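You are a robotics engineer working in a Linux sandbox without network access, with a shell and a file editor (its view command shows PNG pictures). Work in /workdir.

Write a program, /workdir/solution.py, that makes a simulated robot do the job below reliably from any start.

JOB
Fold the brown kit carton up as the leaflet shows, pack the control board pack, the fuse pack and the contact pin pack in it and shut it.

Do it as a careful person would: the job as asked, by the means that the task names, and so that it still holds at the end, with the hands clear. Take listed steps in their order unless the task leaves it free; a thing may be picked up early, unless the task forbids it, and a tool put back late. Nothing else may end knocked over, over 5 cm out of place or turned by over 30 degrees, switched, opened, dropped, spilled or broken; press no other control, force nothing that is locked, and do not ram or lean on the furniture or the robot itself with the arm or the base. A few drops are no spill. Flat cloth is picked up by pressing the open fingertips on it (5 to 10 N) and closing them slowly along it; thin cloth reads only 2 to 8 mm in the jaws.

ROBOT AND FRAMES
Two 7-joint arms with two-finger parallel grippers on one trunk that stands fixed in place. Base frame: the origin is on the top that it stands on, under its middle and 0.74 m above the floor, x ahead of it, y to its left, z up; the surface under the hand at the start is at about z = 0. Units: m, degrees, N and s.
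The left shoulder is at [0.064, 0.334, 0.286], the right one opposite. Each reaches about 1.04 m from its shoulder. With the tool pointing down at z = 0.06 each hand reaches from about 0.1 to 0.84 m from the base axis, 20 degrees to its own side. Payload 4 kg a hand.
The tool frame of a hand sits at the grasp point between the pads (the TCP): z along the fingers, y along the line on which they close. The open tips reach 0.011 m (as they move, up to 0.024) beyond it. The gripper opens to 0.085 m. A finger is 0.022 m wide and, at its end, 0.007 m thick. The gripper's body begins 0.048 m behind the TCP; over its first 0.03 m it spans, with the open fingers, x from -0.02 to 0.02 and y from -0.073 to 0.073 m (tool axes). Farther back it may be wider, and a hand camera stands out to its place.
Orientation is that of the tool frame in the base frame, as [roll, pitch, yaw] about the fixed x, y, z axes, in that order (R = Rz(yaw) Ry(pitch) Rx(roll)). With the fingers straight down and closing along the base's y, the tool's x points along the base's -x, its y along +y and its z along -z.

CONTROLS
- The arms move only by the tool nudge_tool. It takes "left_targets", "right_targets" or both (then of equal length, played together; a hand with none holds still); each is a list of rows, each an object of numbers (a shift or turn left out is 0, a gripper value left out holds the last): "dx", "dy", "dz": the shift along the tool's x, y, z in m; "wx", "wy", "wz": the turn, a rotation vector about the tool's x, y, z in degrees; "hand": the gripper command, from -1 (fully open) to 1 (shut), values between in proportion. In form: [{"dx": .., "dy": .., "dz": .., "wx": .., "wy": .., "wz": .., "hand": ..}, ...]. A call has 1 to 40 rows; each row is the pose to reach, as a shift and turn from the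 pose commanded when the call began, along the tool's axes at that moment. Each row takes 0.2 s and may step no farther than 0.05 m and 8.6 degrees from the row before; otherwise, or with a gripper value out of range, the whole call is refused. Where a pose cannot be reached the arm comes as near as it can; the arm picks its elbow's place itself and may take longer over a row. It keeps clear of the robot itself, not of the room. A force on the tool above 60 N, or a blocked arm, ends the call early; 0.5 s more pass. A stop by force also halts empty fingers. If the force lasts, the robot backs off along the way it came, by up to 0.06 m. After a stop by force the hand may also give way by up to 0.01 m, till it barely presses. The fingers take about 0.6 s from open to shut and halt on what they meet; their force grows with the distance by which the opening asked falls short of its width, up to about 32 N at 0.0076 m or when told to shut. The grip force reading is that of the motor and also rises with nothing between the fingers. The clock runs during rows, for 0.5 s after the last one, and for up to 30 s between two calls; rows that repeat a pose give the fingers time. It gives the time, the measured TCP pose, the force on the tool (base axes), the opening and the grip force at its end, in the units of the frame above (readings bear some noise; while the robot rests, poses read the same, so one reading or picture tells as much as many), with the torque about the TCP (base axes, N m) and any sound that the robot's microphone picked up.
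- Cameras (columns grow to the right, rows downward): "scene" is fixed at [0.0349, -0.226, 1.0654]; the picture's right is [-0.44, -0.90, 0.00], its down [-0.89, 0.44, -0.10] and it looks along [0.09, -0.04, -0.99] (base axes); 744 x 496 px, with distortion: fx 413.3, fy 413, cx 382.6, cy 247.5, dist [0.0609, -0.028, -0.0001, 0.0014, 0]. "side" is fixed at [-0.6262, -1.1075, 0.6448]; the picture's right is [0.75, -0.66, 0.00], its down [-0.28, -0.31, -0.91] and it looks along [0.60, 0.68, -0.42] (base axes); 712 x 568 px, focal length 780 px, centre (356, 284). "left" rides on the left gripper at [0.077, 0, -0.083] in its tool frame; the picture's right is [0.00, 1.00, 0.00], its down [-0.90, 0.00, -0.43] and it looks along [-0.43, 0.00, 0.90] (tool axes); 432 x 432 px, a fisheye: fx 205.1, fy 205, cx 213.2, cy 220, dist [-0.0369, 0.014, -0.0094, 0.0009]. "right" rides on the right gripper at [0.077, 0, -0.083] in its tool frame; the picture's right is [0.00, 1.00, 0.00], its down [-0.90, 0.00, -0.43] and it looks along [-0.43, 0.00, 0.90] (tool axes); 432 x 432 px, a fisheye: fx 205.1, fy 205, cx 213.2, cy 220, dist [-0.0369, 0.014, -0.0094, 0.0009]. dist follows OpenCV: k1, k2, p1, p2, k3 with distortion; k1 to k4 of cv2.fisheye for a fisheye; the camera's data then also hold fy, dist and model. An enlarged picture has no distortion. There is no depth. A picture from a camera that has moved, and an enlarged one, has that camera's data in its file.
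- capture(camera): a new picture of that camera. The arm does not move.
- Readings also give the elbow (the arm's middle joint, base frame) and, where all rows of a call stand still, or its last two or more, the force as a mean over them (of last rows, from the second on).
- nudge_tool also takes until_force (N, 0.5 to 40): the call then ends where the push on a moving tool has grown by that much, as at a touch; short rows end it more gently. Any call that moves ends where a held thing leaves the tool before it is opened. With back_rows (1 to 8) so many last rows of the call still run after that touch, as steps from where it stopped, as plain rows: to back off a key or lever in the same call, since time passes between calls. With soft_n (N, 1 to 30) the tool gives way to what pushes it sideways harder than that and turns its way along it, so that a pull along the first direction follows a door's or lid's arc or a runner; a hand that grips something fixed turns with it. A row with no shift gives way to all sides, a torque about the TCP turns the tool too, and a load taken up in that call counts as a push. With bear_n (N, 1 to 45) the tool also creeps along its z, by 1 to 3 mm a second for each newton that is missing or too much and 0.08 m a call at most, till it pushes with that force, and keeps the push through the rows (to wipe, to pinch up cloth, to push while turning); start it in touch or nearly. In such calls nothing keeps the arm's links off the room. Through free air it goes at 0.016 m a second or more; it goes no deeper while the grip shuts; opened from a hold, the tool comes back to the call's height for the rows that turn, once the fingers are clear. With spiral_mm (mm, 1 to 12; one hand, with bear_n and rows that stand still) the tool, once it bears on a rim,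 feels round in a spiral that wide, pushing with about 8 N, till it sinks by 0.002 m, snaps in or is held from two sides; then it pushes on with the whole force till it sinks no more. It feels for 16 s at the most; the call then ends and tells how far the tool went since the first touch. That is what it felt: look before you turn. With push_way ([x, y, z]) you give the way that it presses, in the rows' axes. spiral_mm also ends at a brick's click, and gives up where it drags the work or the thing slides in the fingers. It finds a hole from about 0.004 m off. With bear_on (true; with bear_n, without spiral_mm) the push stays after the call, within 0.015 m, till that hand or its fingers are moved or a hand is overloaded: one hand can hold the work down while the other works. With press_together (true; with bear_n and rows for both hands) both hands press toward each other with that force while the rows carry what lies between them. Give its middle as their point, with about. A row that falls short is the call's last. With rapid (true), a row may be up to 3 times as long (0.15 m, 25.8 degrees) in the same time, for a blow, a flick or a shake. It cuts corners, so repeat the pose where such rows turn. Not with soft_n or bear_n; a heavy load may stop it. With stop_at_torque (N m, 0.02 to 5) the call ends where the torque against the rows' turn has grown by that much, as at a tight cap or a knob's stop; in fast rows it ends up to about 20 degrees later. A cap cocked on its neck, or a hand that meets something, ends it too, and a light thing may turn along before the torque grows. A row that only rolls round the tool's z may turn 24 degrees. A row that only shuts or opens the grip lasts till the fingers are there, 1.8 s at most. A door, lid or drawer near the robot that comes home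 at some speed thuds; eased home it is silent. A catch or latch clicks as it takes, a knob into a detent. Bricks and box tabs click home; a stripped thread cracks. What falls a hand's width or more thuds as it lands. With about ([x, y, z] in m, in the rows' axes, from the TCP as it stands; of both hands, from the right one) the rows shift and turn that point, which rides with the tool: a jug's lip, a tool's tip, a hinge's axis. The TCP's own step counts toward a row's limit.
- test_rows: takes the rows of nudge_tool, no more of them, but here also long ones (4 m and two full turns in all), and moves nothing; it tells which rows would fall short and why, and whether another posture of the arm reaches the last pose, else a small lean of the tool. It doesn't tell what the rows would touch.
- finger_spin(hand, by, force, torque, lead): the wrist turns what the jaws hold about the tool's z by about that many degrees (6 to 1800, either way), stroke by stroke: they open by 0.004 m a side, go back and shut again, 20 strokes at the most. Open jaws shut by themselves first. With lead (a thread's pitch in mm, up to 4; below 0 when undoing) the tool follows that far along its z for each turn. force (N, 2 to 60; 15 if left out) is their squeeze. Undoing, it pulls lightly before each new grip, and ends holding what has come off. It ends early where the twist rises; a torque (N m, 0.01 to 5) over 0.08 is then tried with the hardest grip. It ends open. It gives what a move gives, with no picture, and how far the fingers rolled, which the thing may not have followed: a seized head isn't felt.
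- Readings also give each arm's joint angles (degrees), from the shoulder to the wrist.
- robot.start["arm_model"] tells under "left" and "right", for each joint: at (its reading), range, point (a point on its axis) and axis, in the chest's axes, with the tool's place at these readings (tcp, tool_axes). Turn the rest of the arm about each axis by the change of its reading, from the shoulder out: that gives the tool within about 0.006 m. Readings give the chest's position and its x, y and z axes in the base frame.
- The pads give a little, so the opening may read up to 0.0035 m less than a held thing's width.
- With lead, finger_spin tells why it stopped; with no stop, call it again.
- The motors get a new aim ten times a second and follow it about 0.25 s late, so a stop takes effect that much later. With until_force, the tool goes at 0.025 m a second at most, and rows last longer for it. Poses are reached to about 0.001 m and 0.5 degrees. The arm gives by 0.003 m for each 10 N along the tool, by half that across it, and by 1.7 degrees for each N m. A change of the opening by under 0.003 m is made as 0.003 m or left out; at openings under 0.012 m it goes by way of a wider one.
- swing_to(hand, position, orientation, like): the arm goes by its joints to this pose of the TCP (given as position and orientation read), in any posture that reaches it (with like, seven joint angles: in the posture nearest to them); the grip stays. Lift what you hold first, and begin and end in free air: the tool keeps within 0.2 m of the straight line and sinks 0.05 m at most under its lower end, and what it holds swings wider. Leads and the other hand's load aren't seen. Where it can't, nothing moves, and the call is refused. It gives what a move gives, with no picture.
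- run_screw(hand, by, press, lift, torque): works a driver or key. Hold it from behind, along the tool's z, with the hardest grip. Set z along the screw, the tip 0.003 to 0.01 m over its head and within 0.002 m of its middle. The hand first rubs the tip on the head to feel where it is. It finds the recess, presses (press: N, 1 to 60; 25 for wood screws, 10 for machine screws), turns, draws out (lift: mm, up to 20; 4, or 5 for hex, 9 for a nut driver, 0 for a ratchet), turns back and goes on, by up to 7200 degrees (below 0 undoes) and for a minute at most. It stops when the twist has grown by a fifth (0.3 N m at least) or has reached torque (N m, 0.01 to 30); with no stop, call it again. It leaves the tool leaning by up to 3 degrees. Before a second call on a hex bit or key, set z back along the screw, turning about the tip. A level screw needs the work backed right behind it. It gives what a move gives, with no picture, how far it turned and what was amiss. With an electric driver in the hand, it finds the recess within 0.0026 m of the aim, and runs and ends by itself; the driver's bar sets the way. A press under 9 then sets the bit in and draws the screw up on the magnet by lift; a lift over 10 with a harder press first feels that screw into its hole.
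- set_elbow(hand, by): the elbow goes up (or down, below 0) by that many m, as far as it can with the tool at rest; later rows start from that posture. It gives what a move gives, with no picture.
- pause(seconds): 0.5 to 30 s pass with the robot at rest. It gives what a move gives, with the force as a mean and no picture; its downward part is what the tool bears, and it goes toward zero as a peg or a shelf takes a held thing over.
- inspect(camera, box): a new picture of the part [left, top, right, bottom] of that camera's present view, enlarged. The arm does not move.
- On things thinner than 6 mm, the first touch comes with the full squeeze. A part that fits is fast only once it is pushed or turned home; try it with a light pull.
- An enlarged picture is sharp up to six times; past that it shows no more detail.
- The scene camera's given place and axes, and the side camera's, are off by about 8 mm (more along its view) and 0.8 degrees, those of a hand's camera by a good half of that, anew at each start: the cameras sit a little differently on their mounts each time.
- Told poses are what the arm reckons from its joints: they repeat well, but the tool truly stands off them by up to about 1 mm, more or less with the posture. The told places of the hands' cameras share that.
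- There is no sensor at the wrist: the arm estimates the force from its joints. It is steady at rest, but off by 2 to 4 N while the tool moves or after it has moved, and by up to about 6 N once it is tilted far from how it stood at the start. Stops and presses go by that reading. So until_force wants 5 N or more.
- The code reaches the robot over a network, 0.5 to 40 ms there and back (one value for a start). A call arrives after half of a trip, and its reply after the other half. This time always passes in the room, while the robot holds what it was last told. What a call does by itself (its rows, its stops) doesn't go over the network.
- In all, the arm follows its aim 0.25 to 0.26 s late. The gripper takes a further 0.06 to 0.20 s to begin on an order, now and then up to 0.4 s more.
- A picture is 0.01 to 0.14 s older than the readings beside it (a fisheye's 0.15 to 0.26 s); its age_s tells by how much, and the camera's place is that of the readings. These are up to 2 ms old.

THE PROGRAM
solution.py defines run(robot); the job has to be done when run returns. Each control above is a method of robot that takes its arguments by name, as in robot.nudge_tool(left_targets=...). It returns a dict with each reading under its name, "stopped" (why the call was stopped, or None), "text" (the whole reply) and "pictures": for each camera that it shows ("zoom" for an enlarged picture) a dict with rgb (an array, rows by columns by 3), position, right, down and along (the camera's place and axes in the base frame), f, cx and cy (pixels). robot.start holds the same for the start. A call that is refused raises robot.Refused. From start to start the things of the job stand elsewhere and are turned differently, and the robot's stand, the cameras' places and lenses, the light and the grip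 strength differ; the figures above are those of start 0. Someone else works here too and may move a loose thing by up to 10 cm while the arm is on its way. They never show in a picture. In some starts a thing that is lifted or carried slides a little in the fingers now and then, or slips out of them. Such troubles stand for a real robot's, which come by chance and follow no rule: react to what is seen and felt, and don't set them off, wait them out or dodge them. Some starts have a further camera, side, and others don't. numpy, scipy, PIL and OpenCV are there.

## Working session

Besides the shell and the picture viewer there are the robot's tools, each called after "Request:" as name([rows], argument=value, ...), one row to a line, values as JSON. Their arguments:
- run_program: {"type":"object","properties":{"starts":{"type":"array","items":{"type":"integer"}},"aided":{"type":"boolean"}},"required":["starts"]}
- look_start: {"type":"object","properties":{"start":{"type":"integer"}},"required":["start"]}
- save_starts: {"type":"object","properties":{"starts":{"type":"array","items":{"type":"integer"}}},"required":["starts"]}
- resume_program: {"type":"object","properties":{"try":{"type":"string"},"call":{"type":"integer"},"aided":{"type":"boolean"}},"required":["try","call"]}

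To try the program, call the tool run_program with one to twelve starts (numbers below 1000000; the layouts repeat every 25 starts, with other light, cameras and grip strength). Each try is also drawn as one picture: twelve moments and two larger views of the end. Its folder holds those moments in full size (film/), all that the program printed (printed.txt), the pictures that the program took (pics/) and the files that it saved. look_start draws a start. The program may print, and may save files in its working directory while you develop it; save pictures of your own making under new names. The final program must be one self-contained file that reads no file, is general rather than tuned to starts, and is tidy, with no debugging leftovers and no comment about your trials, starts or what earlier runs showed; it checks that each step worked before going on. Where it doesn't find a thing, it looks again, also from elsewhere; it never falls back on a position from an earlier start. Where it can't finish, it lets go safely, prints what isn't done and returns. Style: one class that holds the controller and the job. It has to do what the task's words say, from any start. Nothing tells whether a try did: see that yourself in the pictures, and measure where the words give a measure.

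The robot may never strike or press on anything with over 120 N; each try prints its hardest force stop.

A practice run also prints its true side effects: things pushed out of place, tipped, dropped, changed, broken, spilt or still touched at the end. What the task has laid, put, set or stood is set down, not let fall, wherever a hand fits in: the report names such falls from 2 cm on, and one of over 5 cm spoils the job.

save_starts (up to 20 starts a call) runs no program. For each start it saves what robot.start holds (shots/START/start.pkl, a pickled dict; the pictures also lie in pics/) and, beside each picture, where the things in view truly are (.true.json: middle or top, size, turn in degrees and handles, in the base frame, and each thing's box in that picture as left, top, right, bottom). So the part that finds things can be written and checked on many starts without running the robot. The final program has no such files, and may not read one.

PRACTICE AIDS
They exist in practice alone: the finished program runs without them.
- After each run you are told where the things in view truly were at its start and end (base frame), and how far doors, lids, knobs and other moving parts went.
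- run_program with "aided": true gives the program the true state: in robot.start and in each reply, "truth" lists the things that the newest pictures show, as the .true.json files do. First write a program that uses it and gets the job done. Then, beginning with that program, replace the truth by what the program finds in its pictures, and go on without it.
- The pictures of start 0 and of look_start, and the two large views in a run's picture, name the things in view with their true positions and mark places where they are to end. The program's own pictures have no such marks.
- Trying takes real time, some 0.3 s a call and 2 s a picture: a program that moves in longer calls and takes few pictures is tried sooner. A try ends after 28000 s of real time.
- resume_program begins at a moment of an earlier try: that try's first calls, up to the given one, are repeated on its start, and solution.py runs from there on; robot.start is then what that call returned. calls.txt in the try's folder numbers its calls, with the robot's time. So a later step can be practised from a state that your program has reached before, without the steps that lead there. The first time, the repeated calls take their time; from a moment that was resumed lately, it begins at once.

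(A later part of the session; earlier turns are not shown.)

```bash
cd /workdir/dev; ls; wc -l p0_head.py p1_motion.py p2_vision.py p3_job.py foot_dev.py; cat p0_head.py
```

```text
blank.png
col.py
common.py
e1.py
ed.py
fake.py
foot_dev.py
kin.py
lg.sh
lib0.py
log.sh
logs.sh
maps.py
mk.sh
p0_head.py
p1_motion.py
p2_vision.py
p3_job.py
pv.py
rec.py
s1.png
s2.png
sheet.py
st.py
sw.py
t.py
t0.py
t2.py
t3.py
tt.py
v1.py
v2.py
v3.py
v4.py
w1.py
w2.py
why.py
zs.py
   268 p0_head.py
   400 p1_motion.py
   359 p2_vision.py
   760 p3_job.py
   131 foot_dev.py
  1918 total
"""Folds the kit carton up as its leaflet shows, packs the three packs in it and shuts it."""
import re
from collections import namedtuple
from functools import partial
from itertools import product

import cv2
import numpy as np
from scipy.optimize import least_squares
from scipy.spatial import cKDTree
from scipy.spatial.transform import Rotation

HANDS = ("left", "right")
OTHER = {"left": "right", "right": "left"}
UP = np.array([0.0, 0.0, 1.0])
WIDE = 0.085                                    # full opening of a gripper
FINGER_WIDTH, FINGER_THICK = 0.022, 0.007
CARD = 0.003                                    # thickness of the card
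FAIR = 4.0                                      # plans that cost less keep well clear of limits and things
KINDS = UNKNOWN, TABLE, BROWN, WHITE, BY_ARM, PINK, GREEN, BLUE = range(8)   # what a pixel shows


def _both_halves(half):
    return half + [(-u, v) for u, v in reversed(half)]


def _blank():
    """The flat blank in mm; u runs across it, v from the front wall to the lid.

    For each panel: its parent, a point of its crease, the way from the crease outward, its outline.
    """
    def strip(parent, way, half):
        return parent, (0, half[0][1]), (0, way), _both_halves(half)

    panels = {
        "floor": (None, (0, 0), (0, 1), _both_halves([(91.5, -76.7), (91.5, 76.7)])),
        "front": strip("floor", -1, [(93, -76.7), (93, -124.7)]),
        "rim": strip("front", -1, [(88.7, -124.7), (88.7, -131.2)]),
        "inner": strip("rim", -1, [(88.5, -131.2), (85.7, -176.2), (68, -176.2), (66, -179.5),
                                   (35, -179.5), (33, -176.2)]),
        "back": strip("floor", 1, [(91.5, 76.7), (91.5, 124.5)]),
        "lid": strip("back", 1, [(87.3, 124.5), (87.3, 267.6)]),
        "flap": strip("lid", 1, [(82, 267.6), (70.7, 307)]),
    }
    for sign, end in ((1, "far"), (-1, "near")):
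        for name, parent, crease, way, outline in (
            ("side", "floor", (91.5, 0), (1, 0), [(91.5, -73.5), (139.5, -73.5), (139.5, 73.5), (91.5, 73.5)]),
            ("front ear", end + " side", (116, -73.3), (0, -1),
             [(94.6, -73.3), (137.5, -73.3), (137.5, -111.5), (127.5, -131.7), (94.6, -131.7)]),
            ("back ear", end + " side", (116, 73.3), (0, 1),
             [(94.6, 73.3), (137.5, 73.3), (137.5, 107.5), (127.5, 127.5), (94.6, 127.5)]),
            ("wing", "lid", (87, 210), (1, 0),
             [(87, 131), (95, 132.5), (103, 138), (112, 148), (120, 160), (127, 175), (127, 245.5), (87, 260)]),
        ):
            panels[f"{end} {name}"] = (parent, (sign * crease[0], crease[1]), (sign * way[0], way[1]),
                                       [(sign * u, v) for u, v in outline])
    return panels


Panel = namedtuple("Panel", "parent crease way outline")
PANELS = {name: Panel(parent, np.array([*crease, 0.0]) / 1000, np.array([*way, 0.0]),
                      np.array([(u, v, 0.0) for u, v in outline]) / 1000)
          for name, (parent, crease, way, outline) in _blank().items()}

# The packs in the order of packing: colour; length, width and height; where each goes in the carton (u, v);
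# and whether it lies there with its length across, in which case it is gripped by its ends.
Pack = namedtuple("Pack", "kind size place across")
PACKS = {"control board pack": Pack(GREEN, (0.085, 0.056, 0.020), (-0.035, -0.013), False),
         "fuse pack": Pack(PINK, (0.060, 0.040, 0.018), (0.033, 0.045), True),
         "contact pin pack": Pack(BLUE, (0.065, 0.036, 0.018), (0.037, -0.020), False)}
LEAFLET = np.array([(0, -0.21, 0), (0, 0.21, 0), (0.135, 0.21, 0.265), (0.135, -0.21, 0.265)])   # its leaning face

CELL = 0.005                                    # the map of the table
MAP = np.stack(np.meshgrid(np.arange(-0.4, 0.7, CELL), np.arange(-0.9, 0.9, CELL), 0.0, indexing="ij"), -1)[:, :, 0]

# Balls round a hand, in its tool frame: x, y, z, radius, and the share of the opening that adds to y.
HAND_BALLS = np.array(
    [(0, s * y, z, r, s * k) for s in (1, -1) for y, z, r, k in
     ((0.004, 0.010, 0.012, 0.5), (0.008, -0.012, 0.014, 0.5), (0.020, -0.036, 0.020, 0.4), (0.040, -0.062, 0.022, 0.15))]
    + [(0, 0, -0.075, 0.038, 0), (0, 0, -0.12, 0.042, 0), (0, 0, -0.17, 0.044, 0), (0, 0, -0.215, 0.044, 0),
       (0, 0, -0.26, 0.046, 0), (0.082, 0, -0.092, 0.022, 0), (-0.05, 0, -0.066, 0.02, 0), (-0.05, 0, -0.095, 0.02, 0),
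       (0.055, 0.025, -0.16, 0.026, 0), (0.055, -0.025, -0.16, 0.026, 0),
       (0.02, 0, 0.008, 0.03, 0), (-0.02, 0, 0.008, 0.03, 0)])
FINGER_BALLS, LOAD_BALLS = [0, 1, 4, 5], [len(HAND_BALLS) - 2, len(HAND_BALLS) - 1]
ARM_BALLS = [(1, 3, k) for k in (0.3, 0.48, 0.66, 0.84, 1.0)] + [(3, 5, k) for k in (0.2, 0.4, 0.6, 0.8, 1.0)]
RADII = np.r_[HAND_BALLS[:, 3], [0.05] * len(ARM_BALLS)]

Step = namedtuple("Step", "pose width")                  # a tool pose and the opening that goes with it
Stroke = namedtuple("Stroke", "steps pace hold", defaults=[0])   # steps played in one go, then a rest in s
Move = namedtuple("Move", "hand steps cost tag")         # one way to do a stroke
Plan = namedtuple("Plan", "move joints balls cost")      # that way, with the arm's postures along it
# A two-handed step: the ways to do it, the ways to hold the carton meanwhile, the panels that it moves,
# and whether the carton is held by its rim.
Work = namedtuple("Work", "moves pins moving by_rim", defaults=[(), False])
# A fold: its crease, the works that can make it, how one is played, the angles that it leaves, the least that will do.
Fold = namedtuple("Fold", "name works play after least")
# A picture: the camera's name, pose and lens; each pixel's colour and kind.
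View = namedtuple("View", "camera pose lens colours kinds")
LID = ("back", "lid", "flap", "far wing", "near wing")
FRONT = ("front", "rim", "inner")


class Stuck(Exception):
    """A step of the job cannot be done."""


def unit(v):
    v = np.asarray(v, float)
    return v / np.linalg.norm(v, axis=-1, keepdims=True)


def turn(axis, degrees):
    x, y, z = axis
    cross = np.array([[0, -z, y], [z, 0, -x], [-y, x, 0]]) / np.sqrt(x * x + y * y + z * z)
    return np.eye(3) + np.sin(np.radians(degrees)) * cross + (1 - np.cos(np.radians(degrees))) * cross @ cross


def frame(axes, origin):
    pose = np.eye(4)
    pose[:3, :3], pose[:3, 3] = axes, origin
    return pose


def apply(pose, points):
    return np.asarray(points, float) @ pose[:3, :3].T + pose[:3, 3]


def moved(step, shift):
    return Step(frame(step.pose[:3, :3], step.pose[:3, 3] + shift), step.width)


def tool_axes(closing, lean=(0, 0, 0)):
    """Fingers down and closing along `closing`; then the wrist leans along `lean`, by its length in degrees."""
    y = unit(closing)
    axes = np.column_stack([np.cross(y, -UP), y, -UP])
    size = np.linalg.norm(lean)
    return turn(np.cross(UP, lean), size) @ axes if size > 1e-9 else axes


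def tip_length(width):
    """How far the fingertips reach beyond the TCP at this opening."""
    return 0.024 - 0.057 * (1 - np.sqrt(1 - (width / 0.114 - 0.087) ** 2))


def tip_at(point, axes, width=0.0):
    return Step(frame(axes, np.asarray(point) - tip_length(width) * axes[:, 2]), width)


def tip_of(step):
    return apply(step.pose, (0, 0, tip_length(step.width)))


def tip_corner(axes, toward):
    """From the middle of the shut fingertips to their edge or corner that reaches farthest that way."""
    share = np.clip(unit(toward) @ axes[:, :2] / 0.05, -1, 1)
    return axes[:, :2] @ (share * (FINGER_WIDTH / 2, FINGER_THICK))


def open_tip(axes, finger, toward):
    """From the middle between the wide open fingertips to the point of the one on the `finger` side
    that reaches farthest that way."""
    side = np.sign(axes[:, 1] @ finger)
    corners = np.array([(x, side * (WIDE / 2 + y), z) for x in (-0.01, 0.01) for y, z in ((0, 0), (0.007, 0), (0.0115, -0.003))]) @ axes.T
    reach = corners @ unit(toward)
    return corners[reach > reach.max() - 0.0005].mean(0)


def move_of(hand, strokes, cost):
    strokes = [Stroke(*stroke) for stroke in strokes]
    return Move(hand, [step for stroke in strokes for step in stroke.steps], cost, strokes)


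def steps_between(a, b, length, degrees=7.0):
    """Even steps from a to b (without a), with the fingertips on a straight line."""
    spin = Rotation.from_matrix(a.pose[:3, :3].T @ b.pose[:3, :3]).as_rotvec()
    start, end = tip_of(a), tip_of(b)
    count = int(max(np.linalg.norm(end - start) / length, np.degrees(np.linalg.norm(spin)) / degrees) - 1e-6) + 1
    return [tip_at(start + k * (end - start), a.pose[:3, :3] @ Rotation.from_rotvec(k * spin).as_matrix(),
                   a.width + k * (b.width - a.width)) for k in np.arange(1, count + 1) / count]


def key_steps(steps, count):
    """So many of the steps, in their order; each takes the tool and the wrist farthest from those picked before."""
    poses = np.array([step.pose for step in steps])
    marks = np.concatenate([poses[:, :3, 3], poses[:, :3, 3] - 0.3 * poses[:, :3, 2]], axis=1)
    gaps, picked = np.linalg.norm(marks[:, None] - marks, axis=-1), [0]
    while len(picked) < count:
        picked.append(gaps[picked].min(0).argmax())
    return [steps[k] for k in sorted(picked)]


def on_table(x, y, yaw):
    return frame(turn(UP, yaw), (x, y, 0))


def shifted(pose, x, y, yaw):
    """A pose turned about its own origin and shifted, both in the plane of the table."""
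    return frame(turn(UP, yaw) @ pose[:3, :3], pose[:3, 3] + (x, y, 0))


def turn_between(a, b):
    spin = b[:3, :3] @ a[:3, :3].T
    return np.degrees(np.arctan2(spin[1, 0], spin[0, 0]))


def apart(a, b, lever=0.15):
    """How far two poses on the table differ, in m; a turn counts with this lever."""
    return max(np.linalg.norm((a - b)[:2, 3]), lever * np.radians(abs(turn_between(a, b))))


def toward(a, b, share):
    return shifted(a, *(share * (b - a)[:2, 3]), share * turn_between(a, b))


def poses_between(a, b, count):
    return [toward(a, b, share) for share in np.linspace(0, 1, count)]


def panel_pose(name, angles):
    """Takes a panel's points in the flat blank to where they are with the creases at these angles."""
    panel = PANELS[name]
    if panel.parent is None:
        return np.eye(4)
    fold = turn((panel.way[1], -panel.way[0], 0), angles.get(name, 0.0))
    return panel_pose(panel.parent, angles) @ frame(fold, panel.crease - fold @ panel.crease)


def rectangle(length, width, height):
    return np.array([(1, 1, 2), (-1, 1, 2), (-1, -1, 2), (1, -1, 2)]) * (length, width, height) / 2


def border(outline, pitch):
    """Points about `pitch` apart round an outline."""
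    return np.concatenate([np.linspace(a, b, int(np.linalg.norm(b - a) / pitch) + 1, endpoint=False)
                           for a, b in zip(outline, np.roll(outline, -1, axis=0))])


def fill(outline, pitch):
    """Points about `pitch` apart over a flat convex outline."""
    middle = np.mean(outline, axis=0)
    rings = int(np.linalg.norm(outline - middle, axis=1).max() / pitch) + 1
    return np.concatenate([middle[None]] + [border(middle + k * (outline - middle), pitch) for k in np.arange(1, rings + 1) / rings])


def cells(points):
    """The map's cells under these points."""
    index = np.round((np.asarray(points)[..., :2] - MAP[0, 0, :2]) / CELL).astype(int)
    return tuple(np.moveaxis(np.clip(index, 0, np.array(MAP.shape[:2]) - 1), -1, 0))


def distance_in(area):
    """For each cell of the map, how far it lies inside the area."""
    return CELL * cv2.distanceTransform(area.astype(np.uint8), cv2.DIST_L2, 5)


def sample(picture, pixels):
    pixels = np.clip(pixels, -9, 9999).astype(np.float32)
    if picture.dtype == np.float32:
        return cv2.remap(picture, pixels, None, cv2.INTER_LINEAR)
    column, row = np.moveaxis(np.round(pixels).astype(int), -1, 0)
    inside = (row >= 0) & (row < picture.shape[0]) & (column >= 0) & (column < picture.shape[1])
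    return picture[row * inside, column * inside] * inside


OUTLINES = {name: border(panel.outline, 0.007) for name, panel in PANELS.items()}
SURFACES = {name: fill(panel.outline, 0.014) for name, panel in PANELS.items()}
```

```bash
cd /workdir/dev; cat p1_motion.py
```

```text
class CartonPacker:
    def __init__(self, robot):
        self.robot = robot
        self.state = robot.start
        self.sounds = []
        self.aim = {hand: self.measured(hand) for hand in HANDS}
        self.arms = {hand: self.read_arm(hand) for hand in HANDS}
        self.mounts = self.mount_balls()
        self.random = np.random.default_rng(0)
        self.pinning = None          # (hand, spot on the blank) while a hand pins the carton down
        self.carrying = None         # the hand that holds a pack
        self.carton = frame(np.eye(3), CARD / 2 * UP)    # from the blank's (u, v, up) to the base frame
        self.planned = self.carton   # where the carton was when the present moves were planned
        self.angles = dict.fromkeys(PANELS, 0.0)         # crease angles in degrees
        self.leaflet = self.clutter = np.zeros((0, 3))   # points on the leaflet, and on other things that lie around
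        self.packs = {}              # the pose of each loose pack that has been found
        self.packed = {}             # the pose, in the carton, of each pack that is in its place
        self.casts = {}              # each camera's colour cast
        self.camera_errors = {camera: np.zeros(6) for camera in ("scene", *HANDS)}
        self.bare = np.zeros(MAP.shape[:2], bool)        # where the table was seen with nothing on it
        self.inland = self.open = np.zeros(MAP.shape[:2])   # how far a place is from the table's edge, and from things
        self.update_obstacles()

    # ------------------------------------------------------------------ readings and plain moves

    def note(self, reply):
        self.state = reply
        self.sounds += [line for line in reply["text"].splitlines() if "click" in line]
        return reply

    def measured(self, hand):
        axes = Rotation.from_euler("xyz", self.state[hand + "_orientation"], degrees=True).as_matrix()
        return Step(frame(axes, self.state[hand + "_position"]), min(WIDE, self.state[hand + "_grip_width"]))

    def joints(self, hand):
        return np.radians(self.state[hand + "_joint angles"])

    def lag(self, hand):
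        """How far the tool stands off its aim, which tells what pushes on it."""
        return self.measured(hand).pose[:3, 3] - self.aim[hand].pose[:3, 3]

    def play(self, paths, pace=0.02, **options):
        """Moves the hands through their steps, `pace` m a row at most. Tells whether all were reached."""
        rows = {}
        for hand, steps in paths.items():
            rows[hand] = [row for a, b in zip([self.aim[hand], *steps], steps) for row in steps_between(a, b, pace)]
        first, count = 0, max(map(len, rows.values()))
        while first < count:
            batch = {hand: [steps[min(k, len(steps) - 1)] for k in range(first, min(count, first + 40))]
                     for hand, steps in rows.items()}
            targets = {hand + "_targets": [self.row(hand, step) for step in steps] for hand, steps in batch.items()}
            reply = self.note(self.robot.nudge_tool(**targets, **options))
            short = bool(reply["stopped"]) or "out of reach" in reply["text"]
            for hand, steps in batch.items():
                self.aim[hand] = Step(self.measured(hand).pose, steps[-1].width) if short else steps[-1]
            card_slid = re.search(r"stopped in row (\d+).*held thing left", reply["text"])
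            if card_slid and not self.carrying:
                done = first + int(card_slid[1])
                for hand, steps in rows.items():
                    self.aim[hand] = Step(self.aim[hand].pose, steps[min(done, len(steps)) - 1].width)
                return done >= count or self.play({hand: steps[min(done, len(steps) - 1):] for hand, steps in rows.items()}, pace, **options)
            if short:
                return False
            first += 40
        return True

    def row(self, hand, step):
        change = np.linalg.inv(self.aim[hand].pose) @ step.pose
        spin = Rotation.from_matrix(change[:3, :3]).as_rotvec(degrees=True)
        values = (*change[:3, 3], *spin, np.clip(1 - 2 * step.width / WIDE, -1, 1))
        return dict(zip(("dx", "dy", "dz", "wx", "wy", "wz", "hand"), map(float, values)))

    def grip(self, hand, width):
        step = Step(self.aim[hand].pose, width)
        self.note(self.robot.nudge_tool(**{hand + "_targets": [self.row(hand, step)]}))
        self.aim[hand] = step

    def swing(self, hand, joints):
        pose = self.forward(hand, joints)[0]
        try:
            reply = self.note(self.robot.swing_to(
                hand=hand, position=pose[:3, 3].tolist(), like=np.degrees(joints).tolist(),
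                orientation=Rotation.from_matrix(pose[:3, :3]).as_euler("xyz", degrees=True).tolist()))
        except self.robot.Refused:
            return False
        self.aim[hand] = Step(self.measured(hand).pose if reply["stopped"] else pose, self.aim[hand].width)
        return not reply["stopped"] and np.abs(self.joints(hand) - joints).max() < 0.25

    # ------------------------------------------------------------------ kinematics

    def read_arm(self, hand):
        model, chest = self.robot.start["arm_model"][hand], np.array(self.robot.start["chest position"])
        axes = unit(model["axis"])
        cross = np.array([np.cross(axis, -np.eye(3)) for axis in axes])
        low, high = np.radians(model["range"]).T
        return dict(at=np.radians(model["at"]), low=low, high=high, axes=axes, cross=cross, cross2=cross @ cross,
                    points=np.array(model["point"]) + chest,
                    tool=frame(np.array(model["tool_axes"]).T, np.array(model["tcp"]) + chest))

    def forward(self, hand, joints):
        """The tool's pose, and a point and the axis of each joint, for any array of postures."""
        arm = self.arms[hand]
        change = (joints - arm["at"])[..., None, None]
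        turns = np.eye(3) + np.sin(change) * arm["cross"] + (1 - np.cos(change)) * arm["cross2"]
        shape = joints.shape[:-1]
        axes, shift = np.broadcast_to(np.eye(3), shape + (3, 3)), np.zeros(shape + (3,))
        points, ways = [], []
        for k in range(7):
            points.append(axes @ arm["points"][k] + shift)
            ways.append(axes @ arm["axes"][k])
            axes = axes @ turns[..., k, :, :]
            shift = points[-1] - axes @ arm["points"][k]
        pose = np.zeros(shape + (4, 4))
        pose[..., :3, :] = axes @ arm["tool"][:3]
        pose[..., :3, 3] += shift
        pose[..., 3, 3] = 1
        return pose, np.stack(points, -2), np.stack(ways, -2)

    def inverse(self, hand, joints, goals, rounds):
        """Damped least squares from these postures to these poses: the postures, and what each still misses."""
        arm = self.arms[hand]
        for k in range(rounds + 1):
            pose, points, ways = self.forward(hand, joints)
            spin = np.cross(pose[:, :3, :3], goals[:, :3, :3], axis=1).sum(2) / 2
            miss = np.concatenate([goals[:, :3, 3] - pose[:, :3, 3], 0.3 * spin], axis=1)
            if k == rounds:
                return joints, np.linalg.norm(miss, axis=1)
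            effect = np.concatenate([np.cross(ways, pose[:, None, :3, 3] - points), 0.3 * ways], axis=2)
            change = (effect @ np.linalg.solve(effect.transpose(0, 2, 1) @ effect + 1e-4 * np.eye(6), miss[..., None]))[..., 0]
            change *= np.minimum(1, 0.5 / (np.abs(change).max(axis=1, keepdims=True) + 1e-9))
            joints = np.clip(joints + change, arm["low"], arm["high"])

    def first_guesses(self, hand, poses):
        """For each pose a few elbow-up postures that nearly reach it, worked out for an arm without offsets."""
        def about(axis, angles):
            return Rotation.from_rotvec(angles.reshape(-1, 1) * np.eye(3)[axis]).as_matrix().reshape(*angles.shape, 3, 3)

        upright, points, ways = self.forward(hand, np.zeros(7))
        upper, fore, tool = np.diff([*points[[1, 3, 5], 2], upright[2, 3]])
        signs = np.sign(ways.sum(1))
        target = (poses[:, :3, 3] - tool * poses[:, :3, 2] - (*points[0, :2], points[1, 2]))[:, None]
        elbow = np.arccos(np.clip(((target ** 2).sum(-1) - upper ** 2 - fore ** 2) / (2 * upper * fore), -1, 1))
        elbow, swivel = np.broadcast_arrays(elbow, np.radians([-44, -20, 0, 20, 44]))
        x, y, z = fore * np.sin(elbow) * np.cos(swivel), fore * np.sin(elbow) * np.sin(swivel), upper + fore * np.cos(elbow)
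        slope = np.arccos(np.clip(target[..., 2] / np.hypot(x, z), -1, 1))
        base = np.arctan2(target[..., 1], target[..., 0]) - np.arctan2(y, np.hypot(x, z) * np.sin(slope))
        shoulder = slope - np.arctan2(x, z)
        forearm = about(2, base) @ about(1, shoulder) @ about(2, swivel) @ about(1, elbow)
        rest = np.swapaxes(forearm, -1, -2) @ (poses[:, :3, :3] @ upright[:3, :3].T)[:, None]
        twist = np.arctan(rest[..., 1, 2] / (rest[..., 0, 2] + 1e-9))
        rest = about(2, -twist) @ rest
        joints = np.stack([base, shoulder, swivel, elbow, twist, np.arctan2(rest[..., 0, 2], rest[..., 2, 2]),
                           np.arctan2(rest[..., 1, 0], rest[..., 1, 1])], -1)
        return signs * ((joints + np.pi) % (2 * np.pi) - np.pi)

    # ------------------------------------------------------------------ clearance

    def mount_balls(self):
        """The robot's fixed parts as balls (x, y, z, radius): the camera mast and the feet of the arms."""
        mast = [(0, 0, 0.02, 0.05), (0, 0, 0.045, 0.048), (-0.17, 0, 0.8, 0.11)]
        mast += [(x, 0, 0.095, 0.027) for x in (-0.07, -0.04, 0, 0.025, 0.047)]
        mast += [(-0.26 * (z - 0.1), 0, z, 0.024) for z in np.arange(0.12, 0.75, 0.035)]
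        feet = [(*self.arms[hand]["points"][0, :2], z, 0.066) for hand in HANDS for z in np.arange(0.02, 0.31, 0.04)]
        return np.array(mast + feet)

    def carton_points(self, pose=None, without=(), angles=None):
        pose = self.carton if pose is None else pose
        return np.concatenate([apply(pose @ panel_pose(name, angles or self.angles), SURFACES[name])
                               for name in PANELS if name not in without] + [np.zeros((0, 3))])

    def pack_points(self, name):
        pose = self.packs[name] if name in self.packs else self.carton @ self.packed[name]
        return apply(pose, fill(rectangle(*PACKS[name].size), 0.012))

    def update_obstacles(self, without=()):
        far_away = np.array([[9.0, 9.0, 9.0]])
        packs = [self.pack_points(name) for name in (*self.packs, *self.packed) if name not in without]
        self.fixed = cKDTree(np.concatenate([far_away, self.leaflet, self.clutter, *packs]))
        card = self.carton_points(without=without)
        self.card = cKDTree(np.concatenate([far_away, card[card[:, 2] > 0.008]]))

    def balls(self, hand, joints, width):
        """Middles of the balls that enclose the arm, for any array of postures."""
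        pose, points, _ = self.forward(hand, joints)
        width = np.broadcast_to(width, joints.shape[:-1])[..., None]
        local = np.broadcast_to(HAND_BALLS[:, :3], joints.shape[:-1] + (len(HAND_BALLS), 3)).copy()
        local[..., 1] += width * HAND_BALLS[:, 4]
        local[..., FINGER_BALLS, 2] += tip_length(width) - 0.024
        if self.carrying != hand:
            local[..., LOAD_BALLS, :] = (0, 0, -0.12)
        on_hand = local @ np.swapaxes(pose[..., :3, :3], -1, -2) + pose[..., None, :3, 3]
        on_arm = np.stack([(1 - k) * points[..., a, :] + k * points[..., b, :] for a, b, k in ARM_BALLS], -2)
        return np.concatenate([on_hand, on_arm], -2)

    def balls_now(self, hand):
        return self.balls(hand, self.joints(hand), self.aim[hand].width)

    def clearance(self, balls, slack=None, touching=True):
        """Least gap to the room, the carton and the robot's fixed parts.

        With a slack the fingers may touch the table, and unless told otherwise the carton;
        the rest of the hand may then come so much nearer to both.
        """
        flat = balls.reshape(-1, 3)
        shape = balls.shape[:-1]
        card = self.card.query(flat, distance_upper_bound=0.085)[0].reshape(shape) - RADII
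        table = balls[..., 2] - RADII
        if slack is not None:
            table[..., FINGER_BALLS] = 1
        if slack and touching:
            card[..., FINGER_BALLS] = 1
        card = np.minimum(card, table) + (slack or 0)
        fixed = self.fixed.query(flat, distance_upper_bound=0.085)[0].reshape(shape) - RADII
        near = flat[:, 0] < 0.21
        square = (flat[near] ** 2).sum(1)[:, None] + (self.mounts[:, :3] ** 2).sum(1) - 2 * flat[near] @ self.mounts[:, :3].T
        mounts = np.full(len(flat), 0.09)
        mounts[near] = (np.sqrt(np.abs(square)) - self.mounts[:, 3]).min(1)
        mounts = mounts.reshape(shape) - RADII
        mounts[..., len(HAND_BALLS)] = 1
        return np.minimum(np.minimum(card, fixed), mounts).min(-1)

    @staticmethod
    def gap(balls, others):
        """Least gap between an arm in any array of postures and all the `others`, which are the other arm's balls."""
        others = np.reshape(others, (-1, len(RADII), 3))
        low, high = balls.reshape(-1, 3).min(0) - 0.15, balls.reshape(-1, 3).max(0) + 0.15
        keep = np.ones(others.shape[:2], bool)
        keep[1:] = (np.diff(np.floor(others / 0.012), axis=0) != 0).any(-1)
        keep &= ((others > low) & (others < high)).all(-1)
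        radii, others = np.broadcast_to(RADII, keep.shape)[keep].astype(np.float32), others[keep].astype(np.float32)
        flat = balls.reshape(-1, 3).astype(np.float32)
        square = flat @ (-2 * others.T)
        square += (others ** 2).sum(-1)
        square += (flat ** 2).sum(-1)[:, None] + np.float32(1e-6)
        nearest = (np.sqrt(square, out=square) - radii).min(-1, initial=0.15)
        return (nearest.reshape(balls.shape[:-1]) - RADII).min(-1)

    # ------------------------------------------------------------------ planning

    def plans(self, moves, slack=0.012, touching=True, samples=12):
        """Those of the moves that an arm can follow, with a posture for each, the best first."""
        found = []
        for hand in HANDS:
            own = [move for move in moves if move.hand == hand]
            if not own:
                continue
            arm, count = self.arms[hand], min(samples, max(len(move.steps) for move in own))
            picks = [key_steps(move.steps, count) for move in own]
            poses = np.array([[step.pose for step in steps] for steps in picks])
            widths = np.array([[step.width for step in steps] for steps in picks])
            guesses = self.first_guesses(hand, poses[:, 0])
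            which = np.repeat(np.arange(len(own)), guesses.shape[1])
            track = guesses.reshape(-1, 1, 7)
            good = ((track > arm["low"]) & (track < arm["high"])).all((1, 2))
            track, which = track[good], which[good]
            for k in range(count):
                if not len(which):
                    break
                joints, miss = self.inverse(hand, track[:, -1], poses[which, k], 4 if k else 3)
                room = np.minimum(joints - arm["low"], arm["high"] - joints).min(1)
                good = (miss < 0.002) & (room > np.radians(3))
                track, which = np.concatenate([track, joints[:, None]], axis=1)[good], which[good]
            if not len(which):
                continue
            track = track[:, 1:]
            balls = self.balls(hand, track, widths[which])
            free = self.clearance(balls, slack, touching).min(1)
            room = np.degrees(np.minimum(track - arm["low"], arm["high"] - track).min((1, 2)))
            cost = (np.array([own[k].cost for k in which]) + 2 * np.clip(1 - room / 15, 0, 1) ** 2
                    + 3 * np.clip(1 - free / 0.03, 0, 1) ** 2 + 0.15 * np.abs(np.diff(track, axis=1)).max(2).sum(1)
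                    + 0.1 * np.abs(track[:, 0] - self.joints(hand)).max(1)
                    + 0.3 * np.abs(track[:, :, 2]).max(1) ** 2 + 0.2 * np.abs(track[:, :, 4]).max(1) ** 2)
            kept = {}
            for k in np.argsort(cost):
                alike = kept.setdefault(which[k], [])
                if free[k] > 0.003 and len(alike) < 3 and all(np.abs(track[k, 0] - other).max() > 0.3 for other in alike):
                    alike.append(track[k, 0])
                    found.append(Plan(own[which[k]], track[k], balls[k], cost[k]))
        return sorted(found, key=lambda plan: plan.cost)

    def best_beside(self, plans, hand, others, limit=np.inf):
        """The best of this hand's plans while the other arm takes these postures: (cost, plan)."""
        plans, best = [plan for plan in plans if plan.move.hand == hand], (limit, None)
        for first in range(0, len(plans), 60):
            batch = plans[first:first + 60]
            if batch[0].cost >= best[0]:
                break
            balls = np.array([plan.balls for plan in batch])
            gap = self.gap(balls, others).min(1)
            costs = np.where(gap > 0.012, 3 * np.clip(1 - gap / 0.05, 0, 1) ** 2, np.inf) + [plan.cost for plan in batch]
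            if costs.min() < best[0]:
                best = (costs.min(), batch[int(costs.argmin())])
        return best

    def best_pair(self, firsts, seconds):
        """The best two plans that the two arms can carry out side by side: (cost, first, second)."""
        best = (np.inf, None, None)
        for hand in HANDS:
            for first in [plan for plan in firsts if plan.move.hand == hand][:16]:
                cost, second = self.best_beside(seconds, OTHER[hand], first.balls, best[0] - first.cost)
                if second:
                    best = (cost + first.cost, first, second)
        return best

    def route(self, hand, goal, width, direct):
        """Postures to swing through to the goal, clear of everything; None if there are none."""
        arm, start, others = self.arms[hand], self.joints(hand), self.balls_now(OTHER[hand])

        def free(joints):
            balls = self.balls(hand, joints, width)
            return np.stack([self.clearance(balls), self.gap(balls, others) - 0.01], -1)

        def least(joints, end, at_end):
            way = np.abs(joints - end).max(-1, keepdims=True)
            return np.minimum(at_end + 0.3 * way, np.maximum(at_end, 0) + 0.04 * way)

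        def clear(a, b):
            joints = a[..., None, :] + np.linspace(0, 1, 17)[:, None] * (b - a)[..., None, :]
            need = np.minimum(0.025, np.minimum(least(joints, start, at_start), least(joints, goal, at_goal)))
            return (free(joints) > need).all((-2, -1))

        at_start, at_goal = free(np.array([start, goal])) - 0.004
        if at_goal[1] < -0.004:
            return None
        if direct and clear(start, goal):
            return [goal]
        trees = [[start]], [[goal]]          # the ways found so far from either end
        for spread in (0.15, 0.3, 0.5) * 4:
            seeds = [self.random.choice([way[-1] for way in ways], 40) for ways in trees] + [np.linspace(start, goal, 60)]
            vias = np.concatenate(seeds) + spread * (self.random.normal(size=(140, 7)) - (0, 0.5, 0, 0.3, 0, 0, 0))
            vias = np.clip(vias, arm["low"] + 0.1, arm["high"] - 0.1)
            vias, links = vias[free(vias).min(-1) > 0.02], []
            for ways in trees if len(vias) else ():
                ends = np.array([way[-1] for way in ways])
                nearest = np.linalg.norm(vias[:, None] - ends, axis=-1).argmin(1)
                links.append({k: [*ways[nearest[k]], vias[k]] for k in np.flatnonzero(clear(ends[nearest], vias))})
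                ways += links[-1].values()
            whole = [way[:-1] + links[1][k][::-1] for k, way in links[0].items() if k in links[1]] if links else []
            if whole:
                way = min(whole, key=lambda way: np.abs(np.diff(way, axis=0)).max(1).sum())
                for k in range(len(way) - 2, 0 if direct else 1, -1):
                    way = way[:k] + way[k + int(clear(way[k - 1], way[k + 1])):]
                return way[1:]
        return None

    def travel(self, hand, goal, width=None):
        """Brings the arm to a posture through free air. Tells whether it got there."""
        width = self.aim[hand].width if width is None else width
        for attempt in range(3):
            if np.abs(goal - self.joints(hand)).max() < 0.02:
                break
            route = self.route(hand, goal, max(width, self.aim[hand].width) if width else 0.0, direct=not attempt)
            if route is None:
                return False
            if not width and self.aim[hand].width:
                self.grip(hand, 0.0)
            if all(self.swing_in_parts(hand, joints) for joints in route):
                break
        else:
            return False
        if abs(width - self.aim[hand].width) > 1e-4:
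            self.grip(hand, width)
        return True

    def swing_in_parts(self, hand, goal):
        """Short swings keep to the straight way between the postures."""
        start = self.joints(hand)
        parts = int(np.abs((goal - start) * (1, 1, 1, 1, 0.5, 0.7, 0.2)).max() / 0.7) + 1
        return all(self.swing(hand, joints) for joints in np.linspace(start, goal, parts + 1)[1:])

    def park(self, hand, *others):
        """Takes the arm up and out to its own side, clear of the other arm's coming postures."""
        postures = np.radians([(bearing, shoulder, 0, elbow, 0, 180 - shoulder - elbow, 0)
                               for bearing in (-10, -35, -60, -90, 15) for shoulder, elbow in ((10, 85), (0, 80))])
        postures[:, 6] = self.joints(hand)[6]
        balls = self.balls(hand, postures, self.aim[hand].width)
        room = np.minimum(self.clearance(balls), self.gap(balls, [self.balls_now(OTHER[hand]), *(one for more in others for one in more)]) - 0.05)
        order = np.argsort(np.abs(postures - self.joints(hand)).max(1) + 50 * np.clip(0.03 - room, 0, None))
        return any(self.travel(hand, postures[k]) for k in order[:4])

    def make_way(self, plan):
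        """Moves the other arm aside if it stands where this plan's arm has to work."""
        other = OTHER[plan.move.hand]
        if self.gap(plan.balls, self.balls_now(other)).min() < 0.05:
            self.park(other, plan.balls)

    def take_up(self, *plans):
        """Brings each plan's arm to its first posture, moving an arm that is in the way aside."""
        def arrive(plan):
            return self.travel(plan.move.hand, plan.joints[0], plan.move.steps[0].width)

        if all(arrive(plan) for plan in plans) or all(arrive(plan) for plan in plans[::-1]):
            return
        for plan in plans:
            other = OTHER[plan.move.hand]
            if (not self.pinning or self.pinning[0] != other) and self.park(other, plan.balls[:1]):
                if arrive(plan) and all(arrive(rest) for rest in plans):
                    return
        raise Stuck("an arm finds no free way to its work")
```

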